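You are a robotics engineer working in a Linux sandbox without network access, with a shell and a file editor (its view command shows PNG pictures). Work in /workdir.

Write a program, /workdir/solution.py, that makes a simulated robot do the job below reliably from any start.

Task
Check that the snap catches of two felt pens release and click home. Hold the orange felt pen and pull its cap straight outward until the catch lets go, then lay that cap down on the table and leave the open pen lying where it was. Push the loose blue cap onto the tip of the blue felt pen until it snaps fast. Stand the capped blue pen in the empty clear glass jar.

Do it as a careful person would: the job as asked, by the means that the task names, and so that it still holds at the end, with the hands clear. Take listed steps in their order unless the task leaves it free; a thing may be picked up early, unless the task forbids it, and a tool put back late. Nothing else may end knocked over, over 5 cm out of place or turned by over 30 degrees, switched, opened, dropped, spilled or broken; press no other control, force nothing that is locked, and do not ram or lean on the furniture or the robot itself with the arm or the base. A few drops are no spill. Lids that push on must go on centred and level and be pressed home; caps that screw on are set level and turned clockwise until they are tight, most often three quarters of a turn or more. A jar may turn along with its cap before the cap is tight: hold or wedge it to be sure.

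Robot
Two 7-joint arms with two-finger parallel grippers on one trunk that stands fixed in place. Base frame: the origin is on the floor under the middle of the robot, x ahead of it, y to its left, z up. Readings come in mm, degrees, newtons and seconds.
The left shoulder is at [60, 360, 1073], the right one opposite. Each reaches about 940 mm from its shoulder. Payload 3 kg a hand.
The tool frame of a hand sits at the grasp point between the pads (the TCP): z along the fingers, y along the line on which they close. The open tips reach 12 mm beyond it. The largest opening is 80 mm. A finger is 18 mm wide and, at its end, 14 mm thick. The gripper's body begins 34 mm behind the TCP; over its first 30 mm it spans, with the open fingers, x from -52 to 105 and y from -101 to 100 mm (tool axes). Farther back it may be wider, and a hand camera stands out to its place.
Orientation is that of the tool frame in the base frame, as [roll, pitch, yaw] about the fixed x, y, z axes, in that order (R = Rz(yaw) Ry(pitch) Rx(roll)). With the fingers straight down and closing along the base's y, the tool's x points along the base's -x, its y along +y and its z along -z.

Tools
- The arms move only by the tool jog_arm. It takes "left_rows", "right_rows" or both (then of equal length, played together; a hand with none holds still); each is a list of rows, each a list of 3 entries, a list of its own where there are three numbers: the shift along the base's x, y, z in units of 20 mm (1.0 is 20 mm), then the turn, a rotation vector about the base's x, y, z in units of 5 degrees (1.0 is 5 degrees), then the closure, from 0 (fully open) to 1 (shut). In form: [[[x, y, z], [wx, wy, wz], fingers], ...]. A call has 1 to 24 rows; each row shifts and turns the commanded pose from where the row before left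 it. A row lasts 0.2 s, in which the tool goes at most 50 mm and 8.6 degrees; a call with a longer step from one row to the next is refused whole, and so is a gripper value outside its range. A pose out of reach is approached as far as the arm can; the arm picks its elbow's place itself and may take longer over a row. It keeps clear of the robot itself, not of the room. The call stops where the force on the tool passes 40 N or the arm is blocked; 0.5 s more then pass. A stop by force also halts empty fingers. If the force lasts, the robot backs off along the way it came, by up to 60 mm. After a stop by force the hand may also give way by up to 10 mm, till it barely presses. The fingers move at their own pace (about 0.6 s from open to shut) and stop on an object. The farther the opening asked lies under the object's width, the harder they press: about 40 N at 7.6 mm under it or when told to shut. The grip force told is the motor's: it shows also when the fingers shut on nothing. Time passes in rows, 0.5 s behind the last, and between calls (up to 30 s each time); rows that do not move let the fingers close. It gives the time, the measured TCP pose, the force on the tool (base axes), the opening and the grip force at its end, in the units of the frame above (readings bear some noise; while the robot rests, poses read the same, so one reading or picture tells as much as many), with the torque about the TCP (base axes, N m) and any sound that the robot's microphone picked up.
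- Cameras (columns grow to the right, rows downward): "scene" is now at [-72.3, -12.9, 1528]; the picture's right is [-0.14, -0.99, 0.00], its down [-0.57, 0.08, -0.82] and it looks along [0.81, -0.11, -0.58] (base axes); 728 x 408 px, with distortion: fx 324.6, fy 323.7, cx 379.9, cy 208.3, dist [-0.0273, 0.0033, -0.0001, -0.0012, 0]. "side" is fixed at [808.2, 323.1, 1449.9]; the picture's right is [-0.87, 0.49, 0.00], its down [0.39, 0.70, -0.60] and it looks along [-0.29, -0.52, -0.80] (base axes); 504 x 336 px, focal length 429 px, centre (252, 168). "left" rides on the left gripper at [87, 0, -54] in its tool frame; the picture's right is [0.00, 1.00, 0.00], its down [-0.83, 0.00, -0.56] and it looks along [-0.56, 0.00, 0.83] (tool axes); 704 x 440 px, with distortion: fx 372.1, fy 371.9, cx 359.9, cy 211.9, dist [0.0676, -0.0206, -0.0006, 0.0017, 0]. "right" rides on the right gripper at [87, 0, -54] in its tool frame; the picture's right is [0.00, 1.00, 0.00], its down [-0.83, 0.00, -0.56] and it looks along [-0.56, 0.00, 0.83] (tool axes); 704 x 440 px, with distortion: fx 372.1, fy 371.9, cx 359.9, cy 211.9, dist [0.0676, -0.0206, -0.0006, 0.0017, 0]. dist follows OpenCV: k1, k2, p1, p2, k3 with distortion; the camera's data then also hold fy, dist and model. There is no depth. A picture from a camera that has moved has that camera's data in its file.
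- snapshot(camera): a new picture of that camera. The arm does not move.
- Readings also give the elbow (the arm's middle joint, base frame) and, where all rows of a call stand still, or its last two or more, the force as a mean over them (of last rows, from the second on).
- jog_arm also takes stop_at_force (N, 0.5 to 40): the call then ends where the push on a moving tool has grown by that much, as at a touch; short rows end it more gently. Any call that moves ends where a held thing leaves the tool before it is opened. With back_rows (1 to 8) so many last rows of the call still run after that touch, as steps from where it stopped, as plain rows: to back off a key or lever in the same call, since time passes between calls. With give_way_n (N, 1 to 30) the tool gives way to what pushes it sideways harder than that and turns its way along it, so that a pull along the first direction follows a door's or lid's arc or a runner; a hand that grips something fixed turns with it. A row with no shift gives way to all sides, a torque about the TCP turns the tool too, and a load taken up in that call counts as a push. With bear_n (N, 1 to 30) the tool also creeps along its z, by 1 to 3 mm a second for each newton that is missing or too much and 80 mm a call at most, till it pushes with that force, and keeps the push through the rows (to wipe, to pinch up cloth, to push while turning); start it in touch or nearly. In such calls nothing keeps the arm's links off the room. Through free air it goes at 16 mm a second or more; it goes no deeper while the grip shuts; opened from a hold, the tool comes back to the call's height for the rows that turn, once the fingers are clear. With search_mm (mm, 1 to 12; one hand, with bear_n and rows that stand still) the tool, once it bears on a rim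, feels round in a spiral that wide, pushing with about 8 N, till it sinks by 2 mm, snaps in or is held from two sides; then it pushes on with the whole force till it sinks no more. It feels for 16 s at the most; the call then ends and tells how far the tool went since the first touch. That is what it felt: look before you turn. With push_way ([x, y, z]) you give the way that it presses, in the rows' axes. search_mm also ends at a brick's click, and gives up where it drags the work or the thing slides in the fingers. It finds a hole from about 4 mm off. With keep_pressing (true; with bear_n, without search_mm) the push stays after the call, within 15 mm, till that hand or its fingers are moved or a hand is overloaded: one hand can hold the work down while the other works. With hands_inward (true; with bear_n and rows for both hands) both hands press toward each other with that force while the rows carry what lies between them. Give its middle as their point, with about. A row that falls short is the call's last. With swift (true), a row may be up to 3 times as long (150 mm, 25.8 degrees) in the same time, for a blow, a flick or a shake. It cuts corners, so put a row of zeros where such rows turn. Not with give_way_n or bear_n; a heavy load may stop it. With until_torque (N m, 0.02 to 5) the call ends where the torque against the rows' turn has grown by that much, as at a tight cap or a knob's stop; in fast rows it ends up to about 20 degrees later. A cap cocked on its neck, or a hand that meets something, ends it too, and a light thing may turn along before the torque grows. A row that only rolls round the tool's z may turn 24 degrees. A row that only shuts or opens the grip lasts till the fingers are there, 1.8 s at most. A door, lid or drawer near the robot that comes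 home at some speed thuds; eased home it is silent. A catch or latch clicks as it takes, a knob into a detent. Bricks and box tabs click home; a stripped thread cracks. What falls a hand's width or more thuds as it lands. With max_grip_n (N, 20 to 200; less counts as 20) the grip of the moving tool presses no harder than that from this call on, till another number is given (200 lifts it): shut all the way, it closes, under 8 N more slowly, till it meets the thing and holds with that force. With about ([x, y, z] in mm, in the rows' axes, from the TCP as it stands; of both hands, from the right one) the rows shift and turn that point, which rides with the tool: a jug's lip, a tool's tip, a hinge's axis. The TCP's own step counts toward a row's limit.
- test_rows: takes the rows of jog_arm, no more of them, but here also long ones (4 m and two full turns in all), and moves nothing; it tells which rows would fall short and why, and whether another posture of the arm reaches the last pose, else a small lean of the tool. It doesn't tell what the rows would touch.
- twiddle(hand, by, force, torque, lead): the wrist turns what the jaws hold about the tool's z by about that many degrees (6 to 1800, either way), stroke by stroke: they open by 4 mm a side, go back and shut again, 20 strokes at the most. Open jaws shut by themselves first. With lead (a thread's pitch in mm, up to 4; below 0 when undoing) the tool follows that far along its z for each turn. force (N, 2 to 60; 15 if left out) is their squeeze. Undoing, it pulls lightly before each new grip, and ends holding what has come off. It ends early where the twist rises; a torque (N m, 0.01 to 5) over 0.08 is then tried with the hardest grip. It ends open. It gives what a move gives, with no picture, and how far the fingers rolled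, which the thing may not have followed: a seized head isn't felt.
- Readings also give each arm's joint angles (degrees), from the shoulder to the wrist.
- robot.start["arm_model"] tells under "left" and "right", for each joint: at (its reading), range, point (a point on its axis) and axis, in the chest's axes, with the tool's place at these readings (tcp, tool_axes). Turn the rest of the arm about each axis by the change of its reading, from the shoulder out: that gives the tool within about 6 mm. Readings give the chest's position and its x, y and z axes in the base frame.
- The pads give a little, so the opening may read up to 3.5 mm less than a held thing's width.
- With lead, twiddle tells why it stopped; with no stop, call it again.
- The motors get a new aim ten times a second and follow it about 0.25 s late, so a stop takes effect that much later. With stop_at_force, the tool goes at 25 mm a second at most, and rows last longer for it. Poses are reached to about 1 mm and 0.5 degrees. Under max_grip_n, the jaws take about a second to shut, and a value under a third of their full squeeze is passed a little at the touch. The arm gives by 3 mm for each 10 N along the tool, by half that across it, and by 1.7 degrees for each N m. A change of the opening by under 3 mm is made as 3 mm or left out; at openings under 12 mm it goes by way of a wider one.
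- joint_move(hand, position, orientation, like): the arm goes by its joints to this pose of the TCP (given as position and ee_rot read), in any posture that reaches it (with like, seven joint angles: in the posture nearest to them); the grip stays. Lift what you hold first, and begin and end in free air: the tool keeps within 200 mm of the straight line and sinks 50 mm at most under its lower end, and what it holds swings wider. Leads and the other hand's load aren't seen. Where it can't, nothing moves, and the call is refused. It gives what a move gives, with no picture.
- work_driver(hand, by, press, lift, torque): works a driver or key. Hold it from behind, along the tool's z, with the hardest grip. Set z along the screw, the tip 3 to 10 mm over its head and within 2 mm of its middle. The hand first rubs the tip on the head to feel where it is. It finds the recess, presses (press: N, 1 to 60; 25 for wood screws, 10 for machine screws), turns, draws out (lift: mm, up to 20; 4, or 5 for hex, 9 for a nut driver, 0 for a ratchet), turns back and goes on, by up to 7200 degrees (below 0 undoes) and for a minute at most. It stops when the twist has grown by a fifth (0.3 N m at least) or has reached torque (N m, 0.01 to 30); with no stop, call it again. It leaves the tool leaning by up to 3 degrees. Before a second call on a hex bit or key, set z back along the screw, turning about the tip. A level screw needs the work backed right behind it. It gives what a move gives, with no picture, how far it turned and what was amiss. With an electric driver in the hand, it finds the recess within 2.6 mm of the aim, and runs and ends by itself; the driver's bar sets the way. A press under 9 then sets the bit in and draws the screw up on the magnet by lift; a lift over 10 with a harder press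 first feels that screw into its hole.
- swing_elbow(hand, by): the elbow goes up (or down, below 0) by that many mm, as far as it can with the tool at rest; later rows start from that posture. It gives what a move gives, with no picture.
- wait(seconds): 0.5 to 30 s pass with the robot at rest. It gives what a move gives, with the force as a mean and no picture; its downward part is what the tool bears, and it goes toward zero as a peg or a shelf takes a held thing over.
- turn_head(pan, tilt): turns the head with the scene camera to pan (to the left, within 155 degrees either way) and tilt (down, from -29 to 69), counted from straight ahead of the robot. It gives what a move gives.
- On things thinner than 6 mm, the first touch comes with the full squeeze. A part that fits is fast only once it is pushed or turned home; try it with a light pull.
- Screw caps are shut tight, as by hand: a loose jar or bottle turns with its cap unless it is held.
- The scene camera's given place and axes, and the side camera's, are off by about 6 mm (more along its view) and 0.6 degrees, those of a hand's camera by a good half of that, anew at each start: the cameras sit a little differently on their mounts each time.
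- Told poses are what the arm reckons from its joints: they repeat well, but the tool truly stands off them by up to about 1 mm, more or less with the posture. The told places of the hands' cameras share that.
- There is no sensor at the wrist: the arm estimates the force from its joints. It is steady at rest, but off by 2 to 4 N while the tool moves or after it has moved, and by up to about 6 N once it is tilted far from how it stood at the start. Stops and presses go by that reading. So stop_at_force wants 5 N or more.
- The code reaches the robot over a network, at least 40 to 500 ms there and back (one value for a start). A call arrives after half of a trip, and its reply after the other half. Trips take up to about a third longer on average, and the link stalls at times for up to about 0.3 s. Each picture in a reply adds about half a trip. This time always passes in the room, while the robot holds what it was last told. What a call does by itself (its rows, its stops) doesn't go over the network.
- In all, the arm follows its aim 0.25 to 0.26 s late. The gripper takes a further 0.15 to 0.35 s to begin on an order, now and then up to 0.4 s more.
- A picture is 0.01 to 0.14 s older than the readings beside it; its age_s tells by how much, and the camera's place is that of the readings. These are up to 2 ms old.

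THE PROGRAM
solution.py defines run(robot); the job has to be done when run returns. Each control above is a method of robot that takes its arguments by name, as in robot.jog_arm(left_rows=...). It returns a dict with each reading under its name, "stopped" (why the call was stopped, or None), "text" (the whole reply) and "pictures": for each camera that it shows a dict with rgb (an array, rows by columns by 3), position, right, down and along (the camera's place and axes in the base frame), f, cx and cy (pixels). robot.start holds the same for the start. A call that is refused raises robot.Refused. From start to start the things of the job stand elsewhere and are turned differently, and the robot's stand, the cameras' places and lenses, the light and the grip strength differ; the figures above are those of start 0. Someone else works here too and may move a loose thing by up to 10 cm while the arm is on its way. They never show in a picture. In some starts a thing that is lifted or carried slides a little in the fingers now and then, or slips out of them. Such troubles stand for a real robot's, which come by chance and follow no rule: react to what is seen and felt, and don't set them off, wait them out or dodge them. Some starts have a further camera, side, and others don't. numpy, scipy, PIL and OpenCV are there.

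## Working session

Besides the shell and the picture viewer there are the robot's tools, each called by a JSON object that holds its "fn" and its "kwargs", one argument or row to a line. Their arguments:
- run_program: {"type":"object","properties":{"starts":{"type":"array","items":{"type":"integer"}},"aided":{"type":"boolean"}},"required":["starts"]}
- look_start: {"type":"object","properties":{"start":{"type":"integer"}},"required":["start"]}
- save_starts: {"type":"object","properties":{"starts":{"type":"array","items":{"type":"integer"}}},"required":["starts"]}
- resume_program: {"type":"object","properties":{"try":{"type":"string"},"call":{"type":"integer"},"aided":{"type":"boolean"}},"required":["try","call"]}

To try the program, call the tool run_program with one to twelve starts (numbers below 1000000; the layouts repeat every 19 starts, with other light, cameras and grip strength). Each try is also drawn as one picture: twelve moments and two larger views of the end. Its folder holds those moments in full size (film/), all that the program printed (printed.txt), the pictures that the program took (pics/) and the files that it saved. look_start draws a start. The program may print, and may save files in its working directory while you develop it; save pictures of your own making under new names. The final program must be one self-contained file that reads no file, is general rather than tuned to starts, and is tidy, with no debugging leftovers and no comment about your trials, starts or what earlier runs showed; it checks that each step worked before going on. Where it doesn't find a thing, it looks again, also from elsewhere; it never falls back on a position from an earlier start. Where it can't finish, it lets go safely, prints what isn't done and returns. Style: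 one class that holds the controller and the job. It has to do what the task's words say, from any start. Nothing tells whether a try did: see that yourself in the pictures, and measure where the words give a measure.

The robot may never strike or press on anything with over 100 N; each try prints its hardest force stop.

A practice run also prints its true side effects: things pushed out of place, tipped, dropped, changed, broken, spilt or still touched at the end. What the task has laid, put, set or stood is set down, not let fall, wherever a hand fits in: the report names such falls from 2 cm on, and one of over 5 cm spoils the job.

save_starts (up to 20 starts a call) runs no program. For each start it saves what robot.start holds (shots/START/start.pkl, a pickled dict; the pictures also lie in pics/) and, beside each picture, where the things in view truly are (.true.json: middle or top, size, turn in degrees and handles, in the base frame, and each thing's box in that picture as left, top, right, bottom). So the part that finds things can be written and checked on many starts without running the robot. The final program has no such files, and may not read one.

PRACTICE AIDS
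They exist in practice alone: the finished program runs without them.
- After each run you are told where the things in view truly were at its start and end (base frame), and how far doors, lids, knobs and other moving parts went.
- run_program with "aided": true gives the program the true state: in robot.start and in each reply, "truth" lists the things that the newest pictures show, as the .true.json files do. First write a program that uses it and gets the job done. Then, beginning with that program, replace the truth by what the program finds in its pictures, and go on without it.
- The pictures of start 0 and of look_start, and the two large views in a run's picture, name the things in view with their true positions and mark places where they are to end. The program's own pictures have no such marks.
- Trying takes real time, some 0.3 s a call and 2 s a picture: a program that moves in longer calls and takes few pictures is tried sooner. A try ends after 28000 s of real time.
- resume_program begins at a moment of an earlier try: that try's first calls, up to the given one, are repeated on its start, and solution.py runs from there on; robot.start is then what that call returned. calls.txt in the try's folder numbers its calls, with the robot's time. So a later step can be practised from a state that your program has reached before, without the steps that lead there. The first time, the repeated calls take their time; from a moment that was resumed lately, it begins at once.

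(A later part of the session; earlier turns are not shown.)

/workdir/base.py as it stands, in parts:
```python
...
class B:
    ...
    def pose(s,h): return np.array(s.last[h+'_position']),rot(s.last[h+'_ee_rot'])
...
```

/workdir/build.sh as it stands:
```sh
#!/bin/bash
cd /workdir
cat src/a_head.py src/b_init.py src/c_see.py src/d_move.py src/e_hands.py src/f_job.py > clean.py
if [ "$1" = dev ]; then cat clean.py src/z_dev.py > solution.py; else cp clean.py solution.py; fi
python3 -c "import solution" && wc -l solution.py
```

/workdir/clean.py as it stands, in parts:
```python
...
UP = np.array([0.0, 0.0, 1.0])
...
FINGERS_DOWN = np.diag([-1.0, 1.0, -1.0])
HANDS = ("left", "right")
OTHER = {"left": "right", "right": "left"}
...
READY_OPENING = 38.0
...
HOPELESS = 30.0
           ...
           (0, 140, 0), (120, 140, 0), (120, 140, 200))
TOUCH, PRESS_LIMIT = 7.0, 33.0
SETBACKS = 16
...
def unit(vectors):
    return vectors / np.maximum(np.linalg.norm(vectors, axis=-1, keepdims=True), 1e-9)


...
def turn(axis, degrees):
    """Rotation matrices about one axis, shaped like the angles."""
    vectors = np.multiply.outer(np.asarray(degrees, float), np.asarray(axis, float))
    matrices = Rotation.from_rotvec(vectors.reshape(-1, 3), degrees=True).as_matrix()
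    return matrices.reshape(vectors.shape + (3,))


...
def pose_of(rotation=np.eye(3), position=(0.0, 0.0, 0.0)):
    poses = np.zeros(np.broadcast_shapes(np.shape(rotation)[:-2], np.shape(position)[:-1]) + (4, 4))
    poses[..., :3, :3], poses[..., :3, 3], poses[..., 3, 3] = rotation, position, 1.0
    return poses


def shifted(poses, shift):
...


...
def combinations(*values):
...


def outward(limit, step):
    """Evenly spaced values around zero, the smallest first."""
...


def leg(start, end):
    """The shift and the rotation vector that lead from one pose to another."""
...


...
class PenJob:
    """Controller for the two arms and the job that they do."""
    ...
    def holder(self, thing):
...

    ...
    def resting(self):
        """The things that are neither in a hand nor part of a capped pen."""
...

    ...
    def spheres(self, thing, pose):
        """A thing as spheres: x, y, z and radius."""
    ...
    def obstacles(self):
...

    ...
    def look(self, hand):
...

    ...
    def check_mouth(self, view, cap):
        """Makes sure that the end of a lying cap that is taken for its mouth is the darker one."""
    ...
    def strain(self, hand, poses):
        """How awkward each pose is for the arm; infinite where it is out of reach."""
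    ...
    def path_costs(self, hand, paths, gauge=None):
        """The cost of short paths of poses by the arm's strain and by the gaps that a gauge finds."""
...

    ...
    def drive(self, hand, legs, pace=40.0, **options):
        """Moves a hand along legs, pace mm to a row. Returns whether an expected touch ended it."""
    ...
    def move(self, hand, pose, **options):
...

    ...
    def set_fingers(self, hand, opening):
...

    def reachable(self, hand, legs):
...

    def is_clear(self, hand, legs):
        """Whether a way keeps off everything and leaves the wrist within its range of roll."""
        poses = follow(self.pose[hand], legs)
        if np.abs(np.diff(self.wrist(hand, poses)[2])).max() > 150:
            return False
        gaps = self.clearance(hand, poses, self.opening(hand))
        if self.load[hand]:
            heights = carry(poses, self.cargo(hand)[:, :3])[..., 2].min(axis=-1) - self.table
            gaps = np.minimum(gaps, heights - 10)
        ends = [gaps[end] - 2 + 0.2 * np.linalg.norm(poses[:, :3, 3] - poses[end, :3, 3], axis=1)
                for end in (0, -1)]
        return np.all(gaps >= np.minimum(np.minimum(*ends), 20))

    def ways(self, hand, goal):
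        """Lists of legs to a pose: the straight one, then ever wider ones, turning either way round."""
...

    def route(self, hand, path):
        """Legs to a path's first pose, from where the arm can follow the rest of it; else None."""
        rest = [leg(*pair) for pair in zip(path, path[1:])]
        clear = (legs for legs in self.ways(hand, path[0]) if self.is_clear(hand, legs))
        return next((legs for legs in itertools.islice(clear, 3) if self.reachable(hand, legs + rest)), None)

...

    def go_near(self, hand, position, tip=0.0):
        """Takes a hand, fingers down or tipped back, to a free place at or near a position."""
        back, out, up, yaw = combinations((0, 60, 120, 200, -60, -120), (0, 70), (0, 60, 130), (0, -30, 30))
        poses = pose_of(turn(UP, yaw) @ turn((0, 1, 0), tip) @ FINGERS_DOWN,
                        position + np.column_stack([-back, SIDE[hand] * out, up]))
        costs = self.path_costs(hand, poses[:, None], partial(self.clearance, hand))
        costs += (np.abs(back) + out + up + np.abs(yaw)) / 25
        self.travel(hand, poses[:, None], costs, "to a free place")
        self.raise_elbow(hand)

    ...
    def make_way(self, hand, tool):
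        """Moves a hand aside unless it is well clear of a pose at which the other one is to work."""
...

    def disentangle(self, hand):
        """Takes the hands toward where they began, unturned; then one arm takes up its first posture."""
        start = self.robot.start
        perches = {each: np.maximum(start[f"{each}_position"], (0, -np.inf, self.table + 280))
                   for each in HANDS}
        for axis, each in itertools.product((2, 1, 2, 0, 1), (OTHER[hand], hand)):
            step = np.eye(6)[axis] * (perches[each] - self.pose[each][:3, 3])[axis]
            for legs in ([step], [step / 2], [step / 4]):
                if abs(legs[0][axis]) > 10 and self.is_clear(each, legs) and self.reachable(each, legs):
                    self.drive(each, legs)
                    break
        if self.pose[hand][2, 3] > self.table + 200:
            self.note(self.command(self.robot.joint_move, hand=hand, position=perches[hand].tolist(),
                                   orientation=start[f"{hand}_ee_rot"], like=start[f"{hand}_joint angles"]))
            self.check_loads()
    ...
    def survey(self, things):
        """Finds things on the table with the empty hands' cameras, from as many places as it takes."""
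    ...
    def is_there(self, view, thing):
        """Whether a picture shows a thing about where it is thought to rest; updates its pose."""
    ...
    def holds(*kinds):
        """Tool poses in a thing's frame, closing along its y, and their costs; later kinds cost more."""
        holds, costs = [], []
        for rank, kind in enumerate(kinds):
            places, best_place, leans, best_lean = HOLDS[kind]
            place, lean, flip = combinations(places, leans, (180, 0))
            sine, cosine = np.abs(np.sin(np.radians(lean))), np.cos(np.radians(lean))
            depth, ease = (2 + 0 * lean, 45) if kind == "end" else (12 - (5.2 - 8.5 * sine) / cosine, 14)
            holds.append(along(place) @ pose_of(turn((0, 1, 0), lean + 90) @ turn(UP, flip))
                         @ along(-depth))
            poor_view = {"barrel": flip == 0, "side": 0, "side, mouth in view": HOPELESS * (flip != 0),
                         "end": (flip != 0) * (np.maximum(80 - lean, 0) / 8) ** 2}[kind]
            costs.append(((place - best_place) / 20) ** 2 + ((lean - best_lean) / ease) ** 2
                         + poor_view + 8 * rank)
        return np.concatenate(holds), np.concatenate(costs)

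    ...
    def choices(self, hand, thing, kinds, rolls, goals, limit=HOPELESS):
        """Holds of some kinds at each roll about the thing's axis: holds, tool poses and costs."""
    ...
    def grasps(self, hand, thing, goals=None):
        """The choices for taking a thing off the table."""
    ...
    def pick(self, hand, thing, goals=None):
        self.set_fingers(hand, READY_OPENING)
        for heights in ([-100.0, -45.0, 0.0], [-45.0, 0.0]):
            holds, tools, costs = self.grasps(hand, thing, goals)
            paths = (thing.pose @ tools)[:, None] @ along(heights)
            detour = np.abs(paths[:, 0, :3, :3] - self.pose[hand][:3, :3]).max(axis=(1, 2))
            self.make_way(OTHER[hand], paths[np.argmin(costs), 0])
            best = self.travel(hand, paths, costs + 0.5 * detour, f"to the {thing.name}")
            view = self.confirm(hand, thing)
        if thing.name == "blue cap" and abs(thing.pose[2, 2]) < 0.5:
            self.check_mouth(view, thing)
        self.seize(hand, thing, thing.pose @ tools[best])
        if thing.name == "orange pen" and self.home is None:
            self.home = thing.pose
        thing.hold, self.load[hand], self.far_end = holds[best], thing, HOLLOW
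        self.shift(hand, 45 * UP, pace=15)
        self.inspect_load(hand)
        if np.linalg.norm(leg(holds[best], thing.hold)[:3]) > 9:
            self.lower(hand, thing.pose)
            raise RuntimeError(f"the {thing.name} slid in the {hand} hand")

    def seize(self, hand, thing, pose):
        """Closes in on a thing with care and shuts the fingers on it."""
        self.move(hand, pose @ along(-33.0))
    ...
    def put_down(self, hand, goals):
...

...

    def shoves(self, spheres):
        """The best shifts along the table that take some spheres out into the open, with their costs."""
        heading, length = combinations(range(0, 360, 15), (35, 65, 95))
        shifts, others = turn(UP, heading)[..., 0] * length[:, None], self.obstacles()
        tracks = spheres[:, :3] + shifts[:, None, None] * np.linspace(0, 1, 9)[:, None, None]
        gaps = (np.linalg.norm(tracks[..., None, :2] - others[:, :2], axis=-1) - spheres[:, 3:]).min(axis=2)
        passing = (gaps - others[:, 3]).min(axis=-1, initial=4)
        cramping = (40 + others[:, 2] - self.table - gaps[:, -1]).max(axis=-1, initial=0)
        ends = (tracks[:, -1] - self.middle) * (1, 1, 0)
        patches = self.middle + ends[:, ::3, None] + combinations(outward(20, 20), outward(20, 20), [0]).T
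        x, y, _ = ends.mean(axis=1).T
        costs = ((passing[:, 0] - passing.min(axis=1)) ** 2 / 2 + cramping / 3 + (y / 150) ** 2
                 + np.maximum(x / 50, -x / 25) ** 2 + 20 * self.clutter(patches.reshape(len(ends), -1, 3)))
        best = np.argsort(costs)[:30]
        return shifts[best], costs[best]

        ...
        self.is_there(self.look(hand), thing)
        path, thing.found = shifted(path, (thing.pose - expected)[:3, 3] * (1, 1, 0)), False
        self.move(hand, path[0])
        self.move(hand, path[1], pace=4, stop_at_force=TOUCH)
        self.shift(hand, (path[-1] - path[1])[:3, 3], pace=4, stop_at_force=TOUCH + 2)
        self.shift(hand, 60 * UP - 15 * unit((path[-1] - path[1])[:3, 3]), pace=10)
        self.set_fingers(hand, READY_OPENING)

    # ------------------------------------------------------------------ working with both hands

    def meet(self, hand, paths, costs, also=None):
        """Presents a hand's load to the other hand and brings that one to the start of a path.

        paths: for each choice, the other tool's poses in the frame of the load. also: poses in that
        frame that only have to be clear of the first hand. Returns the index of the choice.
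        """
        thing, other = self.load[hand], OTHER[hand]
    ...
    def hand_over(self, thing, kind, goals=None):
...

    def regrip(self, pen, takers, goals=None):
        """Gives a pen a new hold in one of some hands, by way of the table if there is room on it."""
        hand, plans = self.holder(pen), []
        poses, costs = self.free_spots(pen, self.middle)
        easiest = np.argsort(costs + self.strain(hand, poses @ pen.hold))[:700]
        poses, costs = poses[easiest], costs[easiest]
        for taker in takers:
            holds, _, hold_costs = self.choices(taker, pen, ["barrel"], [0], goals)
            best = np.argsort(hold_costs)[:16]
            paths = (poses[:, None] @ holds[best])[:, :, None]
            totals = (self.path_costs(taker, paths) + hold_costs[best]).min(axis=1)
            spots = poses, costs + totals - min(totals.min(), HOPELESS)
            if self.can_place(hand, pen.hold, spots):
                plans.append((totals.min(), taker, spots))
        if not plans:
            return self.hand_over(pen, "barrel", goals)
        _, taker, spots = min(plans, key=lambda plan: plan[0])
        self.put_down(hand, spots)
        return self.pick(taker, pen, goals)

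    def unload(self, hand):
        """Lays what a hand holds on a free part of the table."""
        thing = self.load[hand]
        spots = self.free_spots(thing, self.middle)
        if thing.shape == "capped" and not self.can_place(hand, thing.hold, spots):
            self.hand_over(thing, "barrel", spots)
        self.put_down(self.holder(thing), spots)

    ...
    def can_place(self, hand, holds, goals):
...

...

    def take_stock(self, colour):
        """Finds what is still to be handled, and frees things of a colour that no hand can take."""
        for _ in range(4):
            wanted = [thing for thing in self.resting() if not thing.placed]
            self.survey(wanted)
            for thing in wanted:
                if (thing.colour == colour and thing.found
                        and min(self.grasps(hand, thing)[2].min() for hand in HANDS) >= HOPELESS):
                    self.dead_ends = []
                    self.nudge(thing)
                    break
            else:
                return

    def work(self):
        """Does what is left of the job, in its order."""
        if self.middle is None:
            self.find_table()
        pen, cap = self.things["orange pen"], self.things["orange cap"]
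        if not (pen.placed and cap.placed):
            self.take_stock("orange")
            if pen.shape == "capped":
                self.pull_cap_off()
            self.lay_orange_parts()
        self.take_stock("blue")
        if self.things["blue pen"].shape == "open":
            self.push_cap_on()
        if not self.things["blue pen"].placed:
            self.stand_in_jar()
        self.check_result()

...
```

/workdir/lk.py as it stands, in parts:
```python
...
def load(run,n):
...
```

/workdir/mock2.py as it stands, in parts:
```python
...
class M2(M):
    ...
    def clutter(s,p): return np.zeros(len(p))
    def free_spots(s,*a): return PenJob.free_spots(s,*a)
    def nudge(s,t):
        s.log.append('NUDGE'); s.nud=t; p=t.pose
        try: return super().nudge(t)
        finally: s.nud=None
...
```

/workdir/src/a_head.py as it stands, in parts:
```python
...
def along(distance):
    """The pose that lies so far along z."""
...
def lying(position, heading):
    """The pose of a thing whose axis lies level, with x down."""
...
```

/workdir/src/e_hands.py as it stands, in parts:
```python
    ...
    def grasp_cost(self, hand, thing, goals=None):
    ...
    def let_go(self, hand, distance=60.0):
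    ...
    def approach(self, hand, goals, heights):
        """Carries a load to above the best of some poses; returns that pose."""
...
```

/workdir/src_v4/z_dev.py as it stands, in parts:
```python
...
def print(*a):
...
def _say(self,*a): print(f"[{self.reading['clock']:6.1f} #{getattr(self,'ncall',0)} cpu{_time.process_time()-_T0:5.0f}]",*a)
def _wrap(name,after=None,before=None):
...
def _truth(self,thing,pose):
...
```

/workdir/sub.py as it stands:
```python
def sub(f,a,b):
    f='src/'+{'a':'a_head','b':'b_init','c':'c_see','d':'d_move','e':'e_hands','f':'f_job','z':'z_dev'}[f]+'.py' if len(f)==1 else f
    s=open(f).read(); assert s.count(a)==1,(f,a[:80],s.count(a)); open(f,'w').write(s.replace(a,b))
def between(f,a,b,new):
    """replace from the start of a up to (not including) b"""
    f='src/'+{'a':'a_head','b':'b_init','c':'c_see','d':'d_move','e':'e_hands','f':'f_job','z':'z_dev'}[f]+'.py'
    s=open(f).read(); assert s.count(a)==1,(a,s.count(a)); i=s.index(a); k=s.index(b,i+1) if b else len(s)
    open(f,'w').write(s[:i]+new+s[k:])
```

```bash
cd /workdir; cat > ed5.py <<'E'
from sub import *
between('e','    def shoves(','    # ------------------------------------------------------------------ working with both hands','''    def access(self, thing, shift=0.0):
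        """The cost of either hand's easiest grasp on a thing, if it lay shifted by so much."""
        actual, thing.pose, thing.found = thing.pose, shifted(thing.pose, shift), True
        cost = min(self.grasps(hand, thing)[2].min() for hand in HANDS)
        thing.pose = actual
        return cost

    def shoves(self, spheres):
        """Shifts along the table that take some spheres past the other things, with their costs."""
        heading, length = combinations(range(0, 360, 15), (35, 65, 95, 130))
        shifts, others = turn(UP, heading)[..., 0] * length[:, None], self.obstacles()
        tracks = spheres[::2, :3] + shifts[:, None, None] * np.linspace(0, 1, 12)[:, None, None]
        gaps = np.linalg.norm(tracks[..., None, :2] - others[:, :2], axis=-1) - spheres[::2, 3:]
        gaps = (gaps - others[:, 3]).min(axis=(2, 3), initial=4)
        ends = (tracks[:, -1] - self.middle) * (1, 1, 0)
        patches = self.middle + ends[:, :, None] + combinations(outward(20, 20), outward(20, 20), [0]).T
        x, y, _ = ends.mean(axis=1).T
        costs = ((gaps[:, 0] - gaps.min(axis=1)) ** 2 / 2 + length / 30 + np.maximum(x / 50, -x / 25) ** 2
                 + (y / 150) ** 2 + 20 * self.clutter(patches.reshape(len(ends), -1, 3)))
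        best = np.argsort(costs)[:40]
        return shifts[best], costs[best] + self.random.uniform(0, 4, len(best))

    def push_paths(self, spheres, shift):
        """Paths of a shut hand that comes down behind some spheres and pushes them, with their costs."""
        aside, yaw, lean = combinations(outward(6, 6), range(0, 360, 90), outward(25, 25))
        way, centre = unit(shift), spheres[:, :3].mean(axis=0)
        starts = centre + way * (np.min((spheres[:, :3] - centre) @ way) - 30) + np.outer(aside, np.cross(UP, way))
        starts[:, 2] = self.table + 16 + np.abs(lean) / 10
        heading = np.degrees(np.arctan2(way[1], way[0]))
        tools = pose_of(turn(UP, heading + yaw) @ turn((0, 1, 0), lean) @ FINGERS_DOWN, starts)
        steps = np.vstack([60 * UP, np.linspace(0 * way, shift + 10 * way, 6)])
        return shifted(tools[:, None], steps), np.abs(aside) / 3 + np.abs(lean) / 12

    def nudge(self, thing):
        """Pushes a thing that the open fingers can't get round into the open, if there is a way to."""
        spheres, thing.found, plans = self.spheres(thing, thing.pose), False, []
        for shift, cost in zip(*self.shoves(spheres)):
            paths, costs = self.push_paths(spheres, shift)
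            for hand in HANDS:
                totals = costs + cost + self.path_costs(hand, paths, partial(self.room, hand, opening=0.0))
                if not self.load[hand] and totals.min() < 2 * HOPELESS:
                    plans.append((shift, hand, paths, totals))
        thing.found, self.dead_ends = True, []
        if not plans:
            return False
        _, hand, paths, costs = min(plans, key=lambda plan: plan[3].min() + min(self.access(thing, plan[0]), 50))
        self.make_way(OTHER[hand], paths[np.argmin(costs), 0])
        self.set_fingers(hand, 0.0)
        path, expected = paths[self.travel(hand, paths, costs, f"to push the {thing.name}")], thing.pose
        self.is_there(self.look(hand), thing)
        path, thing.found = shifted(path, (thing.pose - expected)[:3, 3] * (1, 1, 0)), False
        stroke = (path[-1] - path[1])[:3, 3]
        self.move(hand, path[0])
        self.move(hand, path[1], pace=4, stop_at_force=TOUCH)
        self.shift(hand, stroke, pace=4, stop_at_force=TOUCH + 2)
        self.shift(hand, 60 * UP - 15 * unit(stroke), pace=10)
        self.set_fingers(hand, READY_OPENING)
        return True

''')
between('f','    def take_stock(','    def work(self):','''    def take_stock(self, colour):
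        """Finds what is still to be handled, and frees things of a colour that no hand can take."""
        for tries_left in (3, 2, 1, 0):
            wanted = [thing for thing in self.resting() if not thing.placed]
            self.survey(wanted)
            if not (tries_left and any(thing.colour == colour and thing.found and self.access(thing) >= HOPELESS
                                       and self.nudge(thing) for thing in wanted)):
                return

''')
sub('e','"side, mouth in view": HOPELESS * (flip != 0)','"side, mouth in view": 20 * (flip != 0)')
sub('e','''        if thing.name == "blue cap" and abs(thing.pose[2, 2]) < 0.5:
            self.check_mouth(view, thing)
''','''        lying_cap = thing.name == "blue cap" and abs(thing.pose[2, 2]) < 0.5
        if lying_cap and holds[best][2, 0] < 0:
            self.check_mouth(view, thing)
''')
sub('e','''            raise RuntimeError(f"the {thing.name} slid in the {hand} hand")
''','''            raise RuntimeError(f"the {thing.name} slid in the {hand} hand")
        if lying_cap and holds[best][2, 0] > 0:  # the camera has to be on the mouth's side
            self.regrip(thing, [hand], goals)
''')
between('e','    def regrip(','    def unload(','''    def regrip(self, thing, takers, goals=None):
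        """Gives a thing a new hold in one of some hands, by way of the table if there is room on it."""
        hand, plans = self.holder(thing), []
        kind = "side, mouth in view" if thing.shape == "cap" else "barrel"
        poses, costs = self.free_spots(thing, self.middle)
        easiest = np.argsort(costs + self.strain(hand, poses @ thing.hold))[:700]
        poses, costs = poses[easiest], costs[easiest]
        for taker in takers:
            holds, _, hold_costs = self.choices(taker, thing, [kind], [0], goals)
            best = np.argsort(hold_costs)[:16]
            paths = (poses[:, None] @ holds[best])[:, :, None]
            totals = (self.path_costs(taker, paths, partial(self.room, None)) + hold_costs[best]).min(axis=1)
            spots = poses, costs + totals - min(totals.min(), HOPELESS)
            if self.can_place(hand, thing.hold, spots):
                plans.append((totals.min(), taker, spots))
        if not plans:
            return self.hand_over(thing, kind, goals)
        _, taker, spots = min(plans, key=lambda plan: plan[0])
        self.put_down(hand, spots)
        return self.pick(taker, thing, goals)

''')
sub('d','''    def is_clear(self, hand, legs):
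        """Whether a way keeps off everything and leaves the wrist within its range of roll."""
''','''    def is_clear(self, hand, legs, berth):
        """Whether a way keeps off everything and leaves the wrist within its range of roll.

        berth: by how much the gap has to widen for each mm from the way's ends.
        """
''')
sub('d','gaps[end] - 2 + 0.2 *','gaps[end] - 2 + berth *')
between('d','    def route(','    def go_near(','''    def route(self, hand, path, berth):
        """Legs to a path's first pose, from where the arm can follow the rest of it; else None."""
        rest = [leg(*pair) for pair in zip(path, path[1:])]
        clear = (legs for legs in self.ways(hand, path[0]) if self.is_clear(hand, legs, berth))
        return next((legs for legs in itertools.islice(clear, 3) if self.reachable(hand, legs + rest)), None)

    def travel(self, hand, paths, costs, purpose):
        """Takes a hand to the start of the cheapest path that it can follow; returns its index."""
        for berth, pace in ((WIDE, 25 if self.load[hand] else 40), (NARROW, 8)):
            untried = np.where(costs < costs.min() + 20, costs, np.inf)
            for _ in range(10):
                best = int(np.argmin(untried))
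                if not np.isfinite(untried[best]):
                    break
                legs = self.route(hand, paths[best], berth)
                if legs is not None:
                    self.drive(hand, legs, pace)
                    return best
                untried += 3 * (np.abs(paths[:, 0, :3, :3] - paths[best, 0, :3, :3]).max(axis=(1, 2)) < 0.3)
                untried[best] = np.inf
        self.stuck = hand
        self.dead_ends.append((hand, purpose))
        raise RuntimeError(f"the {hand} hand found no way {purpose}")

''')
sub('d','''                if abs(legs[0][axis]) > 10 and self.is_clear(each, legs) and self.reachable(each, legs):
                    self.drive(each, legs)''','''                if abs(legs[0][axis]) > 10 and self.is_clear(each, legs, NARROW) and self.reachable(each, legs):
                    self.drive(each, legs, pace=15)''')
sub('a','TOUCH, PRESS_LIMIT','WIDE, NARROW = 0.2, 0.02  # berths that a hand gives to things on its way\nTOUCH, PRESS_LIMIT')
E
python3 ed5.py; ./build.sh dev; python3 - <<'E'
import sys; sys.path.insert(0,'/workdir')
from clean import *
h,c=PenJob.holds("side, mouth in view"); print(np.c_[h[:,2,0],c].round(1)[:8])
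E
sed -i 's/    def nudge(s,t):/    def nudge(s,t):/; s/SETBACKS=5//' mock2.py; sed -i "s/^LIM=/mock.SETBACKS=6\nLIM=/" mock2.py;  (timeout 550 python3 mock2.py 0 60 > o1.txt 2>&1 &  timeout 550 python3 mock2.py 60 120 > o2.txt 2>&1; wait); cat o1.txt o2.txt | grep -E "NUDGE|FAIL|\['" | cut -c1-260; cat o1.txt o2.txt | wc -l
```

```text
1579 solution.py
[[ 0.9 24.6]
 [-0.9  4.6]
 [ 1.  22.1]
 [-1.   2.1]
 [ 1.  20.6]
 [-1.   0.6]
 [ 1.  20. ]
 [-1.   0. ]]
4 L 13 blue pen [764.  81.] [-0.6  0.8] gap 10 FAIL NUDGE l:11 l[  0. -45.] NUDGE l:35 l[ 32. -32.] NUDGE r:21 r[ 0. 45.] NUDGE l:14 l[  0. -45.] NUDGE r:20 r[ 0. 45.] NUDGE cpu 14 ['the left hand found no way to the blue pen.']
5 L 12 blue cap [639. 129.] [0.9 0.4] gap 13 OK NUDGE l:9 l[72. 19.] l:8 l:7 r:2 r:2 r:3 l:2 HANDOVER r:6 l:4 l:2 cpu 5 []
6 L 8 blue cap [726.  78.] [1.  0.1] gap 22 OK NUDGE l:16 l[45.  0.] l:18 l:18 r:2 r:2 r:4 l:2 HANDOVER r:4 l:2 l:0 cpu 4 []
10 L 14 blue cap [ 785. -123.] [-1.   0.1] gap 14 OK NUDGE r:7 r[-53.  53.] l:10 l:9 r:2 r:2 r:3 l:1 HANDOVER r:11 l:8 l:3 cpu 4 []
11 L 2 blue cap [281. 115.] [-0.8 -0.6] gap 7 OK NUDGE r:11 r[ 72. -19.] l:8 l:8 r:3 r:2 r:4 l:1 HANDOVER r:5 l:2 l:0 cpu 5 []
21 L 5 blue cap [801. 159.] [-0.8  0.6] gap 11 OK NUDGE l:16 l[12. 43.] l:27 l:27 PASS l:2 l:8 l:7 r:2 r:2 r:3 l:1 HANDOVER r:5 l:3 cpu 5 []
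34 L 1 blue cap [ 692. -178.] [-0.7  0.7] gap 2 OK NUDGE r:11 r[ 72. -19.] r:4 r:4 PASS r:2 l:3 l:3 r:10 r:9 l:3 r:1 HANDOVER l:19 r:16 cpu 4 []
38 L 4 blue cap [673. 181.] [1. 0.] gap 9 OK NUDGE l:8 l[72. 19.] l:12 l:12 r:2 r:2 r:4 l:1 HANDOVER r:16 l:13 l:9 cpu 3 []
40 L 10 blue cap [737. -92.] [-0.4  0.9] gap 0 OK NUDGE r:12 r[-22.  39.] r:8 r:7 l:6 l:5 l:4 r:3 HANDOVER l:4 r:4 r:2 cpu 3 []
42 L 1 blue cap [ 721. -186.] [-0.8  0.5] gap 13 OK NUDGE r:6 r[ 43. -12.] r:4 r:4 PASS r:2 l:3 l:3 r:10 r:9 l:3 r:1 HANDOVER l:19 r:14 cpu 4 []
44 L 12 blue cap [624.  -7.] [1. 0.] gap 27 OK NUDGE l:4 l[ 32. -32.] l:10 l:10 r:2 r:2 r:4 l:2 HANDOVER r:6 l:4 l:2 cpu 5 []
46 L 9 blue cap [732.  78.] [ 1.  -0.1] gap 3 OK NUDGE l:12 l[ -36. -135.] l:17 l:17 r:2 r:2 r:3 l:2 HANDOVER r:4 l:3 l:1 cpu 6 ['the left hand found no way to a free place.']
48 L 2 blue cap [ 334. -167.] [-1.   0.1] gap 1 OK NUDGE r:17 r[75.  0.] l:12 l:11 r:3 r:2 r:4 l:1 HANDOVER r:5 l:2 l:0 cpu 5 []
52 L 18 blue cap [682.  98.] [ 0.8 -0.6] gap 10 OK NUDGE l:7 l[-22.  39.] r:2 r:2 l:37 l:37 r:20 l:10 HANDOVER r:3 l:2 l:0 cpu 6 []
58 L 9 blue cap [683. 177.] [ 0.8 -0.6] gap 5 OK NUDGE l:13 l[105.   0.] l:16 l:16 r:2 r:2 r:3 l:1 HANDOVER r:4 l:3 l:1 cpu 5 []
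59 L 14 blue cap [790. 119.] [0.6 0.8] gap 14 OK NUDGE l:8 l[-32. -32.] l:13 l:12 r:2 r:2 r:4 l:2 HANDOVER r:11 l:8 l:3 cpu 5 []
65 L 3 blue cap [ 669. -221.] [ 1.  -0.1] gap 7 OK NUDGE r:12 r[ 91. -53.] r:2 r:2 PASS r:2 l:3 l:3 r:10 r:10 l:3 r:1 HANDOVER l:3 r:2 cpu 5 []
66 L 17 blue cap [642. 180.] [-0.9 -0.4] gap 13 OK NUDGE l:7 l[72. 19.] l:14 l:13 r:2 r:2 r:4 l:1 HANDOVER r:10 l:7 l:3 cpu 5 []
71 L 18 blue cap [698.  61.] [ 0.5 -0.8] gap 21 OK NUDGE l:9 l[ 12. -43.] r:9 r:8 l:6 l:5 l:3 r:2 HANDOVER l:6 r:4 r:1 cpu 4 []
78 L 13 blue cap [701. 103.] [-0.9 -0.4] gap 13 OK NUDGE l:13 l[-75.   0.] l:9 l:8 r:2 r:2 r:3 l:1 HANDOVER r:3 l:2 l:0 cpu 3 []
79 L 2 blue cap [408.  74.] [0.9 0.3] gap 4 OK NUDGE l:14 l[ -27. -101.] l:10 l:10 r:3 r:2 r:4 l:1 HANDOVER r:5 l:2 l:0 cpu 5 []
80 L 17 blue cap [620.  57.] [ 0.8 -0.6] gap 18 OK NUDGE l:3 l[ 38. -65.] l:11 l:11 r:2 r:2 r:4 l:1 HANDOVER r:10 l:7 l:3 cpu 5 []
81 L 1 blue cap [795. 139.] [0.7 0.7] gap 5 FAIL NUDGE l:21 l[22. 39.] NUDGE l:18 l:17 PASS l:2 r:2 r:2 NUDGE PASS r:2 l:3 l:3 NUDGE cpu 12 ['the left hand found no way to the blue cap.', 'the right hand found no way to the blue cap.']
84 L 12 blue pen [ 765. -152.] [ 1.  -0.3] gap 21 OK NUDGE r:7 r[-39.  22.] r:2 r:2 l:10 l:10 l:3 r:1 r:0 cpu 4 []
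85 L 13 blue cap [ 601. -134.] [1.  0.3] gap 7 OK NUDGE r:10 r[53. 53.] l:12 l:12 r:2 r:2 r:3 l:2 HANDOVER r:3 l:2 l:0 cpu 5 []
97 L 2 blue cap [389. 113.] [-1.  -0.1] gap 20 OK NUDGE l:10 l[-74. -74.] l:11 l:10 r:3 r:2 r:4 l:1 HANDOVER r:5 l:2 l:0 cpu 4 []
110 L 11 blue cap [711.   3.] [0.8 0.5] gap 19 OK NUDGE r:15 r[32. 32.] r:2 r:2 l:34 l:33 PASS l:3 l:8 l:7 r:3 l:1 HANDOVER r:4 l:2 cpu 6 []
116 L 4 blue cap [806. -31.] [0.7 0.7] gap 16 OK NUDGE l:23 l[ -70. -121.] r:5 r:5 PASS r:2 l:3 l:3 r:16 r:16 l:3 r:2 HANDOVER l:3 r:3 cpu 6 []
117 L 2 blue cap [ 327. -122.] [1.  0.3] gap 9 OK NUDGE l:12 l[75.  0.] l:8 l:8 r:3 r:2 r:4 l:1 HANDOVER r:5 l:2 l:0 cpu 7 []
120
```

```bash
cd /workdir; cat >> src/z_dev.py <<'E'
_wrap('nudge',lambda self,r,t:_say(self,'   nudged',r),lambda self,t:_say(self,'>> nudge',t.name,_truth(self,t,t.pose)))
_wrap('check_mouth',before=lambda self,v,t:_say(self,'   mouth'))
E
cat > src/y_sab.py <<'E'

def _sabotage(self):
    if getattr(self,'sab',0): return
    self.sab=1; rng=np.random.default_rng(int(abs(self.robot.start['left_position'][0])*10))
    self.take_stock('blue'); t=self.things['blue cap' if rng.random()<.75 else 'blue pen']; keep=t.pose
    for k in range(4000):
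        t.found=False; o=self.obstacles()
        c=self.middle+[rng.uniform(-50,90),rng.uniform(-220,250),7.5]
        p=lying(c,rng.uniform(0,360))@along(-19.5 if t.shape=='cap' else 32.)
        sp=self.spheres(t,p); g=(np.linalg.norm(sp[:,None,:2]-o[:,:2],axis=-1)-o[:,3]-sp[:,3:]).min()
        if not (2<g<14 and np.linalg.norm(c[:2]-self.things['jar'].pose[:2,3])>40): continue
        t.pose=p; a=self.access(t); t.pose=keep; t.found=True
        if a<40: continue
        for h in (24,55):
            goals=(shifted(p,h*UP)[None],np.zeros(1)); cs={hd:self.grasp_cost(hd,t,goals) for hd in HANDS}; hd=min(cs,key=cs.get)
            if cs[hd]<22: break
        else: continue
        break
    else:
        t.found=True; _say(self,'SABOTAGE none'); return
    _say(self,'SABOTAGE',t.name,c.round(),p[:3,2].round(2),'gap',round(g),'drop',h)
    self.pick(hd,t,goals); q=self.approach(hd,goals,(45.,20.,0.)); self.move(hd,q@t.hold,pace=5,stop_at_force=8); self.let_go(hd)
    t.pose,t.found=p,False
    raise RuntimeError('sabotage')
_wrap('lay_orange_parts',lambda self,r:_sabotage(self))
SETBACKS=9
E
cat > build.sh <<'E'
#!/bin/bash
cd /workdir
cat src/a_head.py src/b_init.py src/c_see.py src/d_move.py src/e_hands.py src/f_job.py > clean.py
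if [ "$1" = dev ]; then cat clean.py src/z_dev.py $2 > solution.py; else cp clean.py solution.py; fi
python3 -c "import solution" && wc -l solution.py
E
./build.sh dev src/y_sab.py
```

```text
1607 solution.py
```

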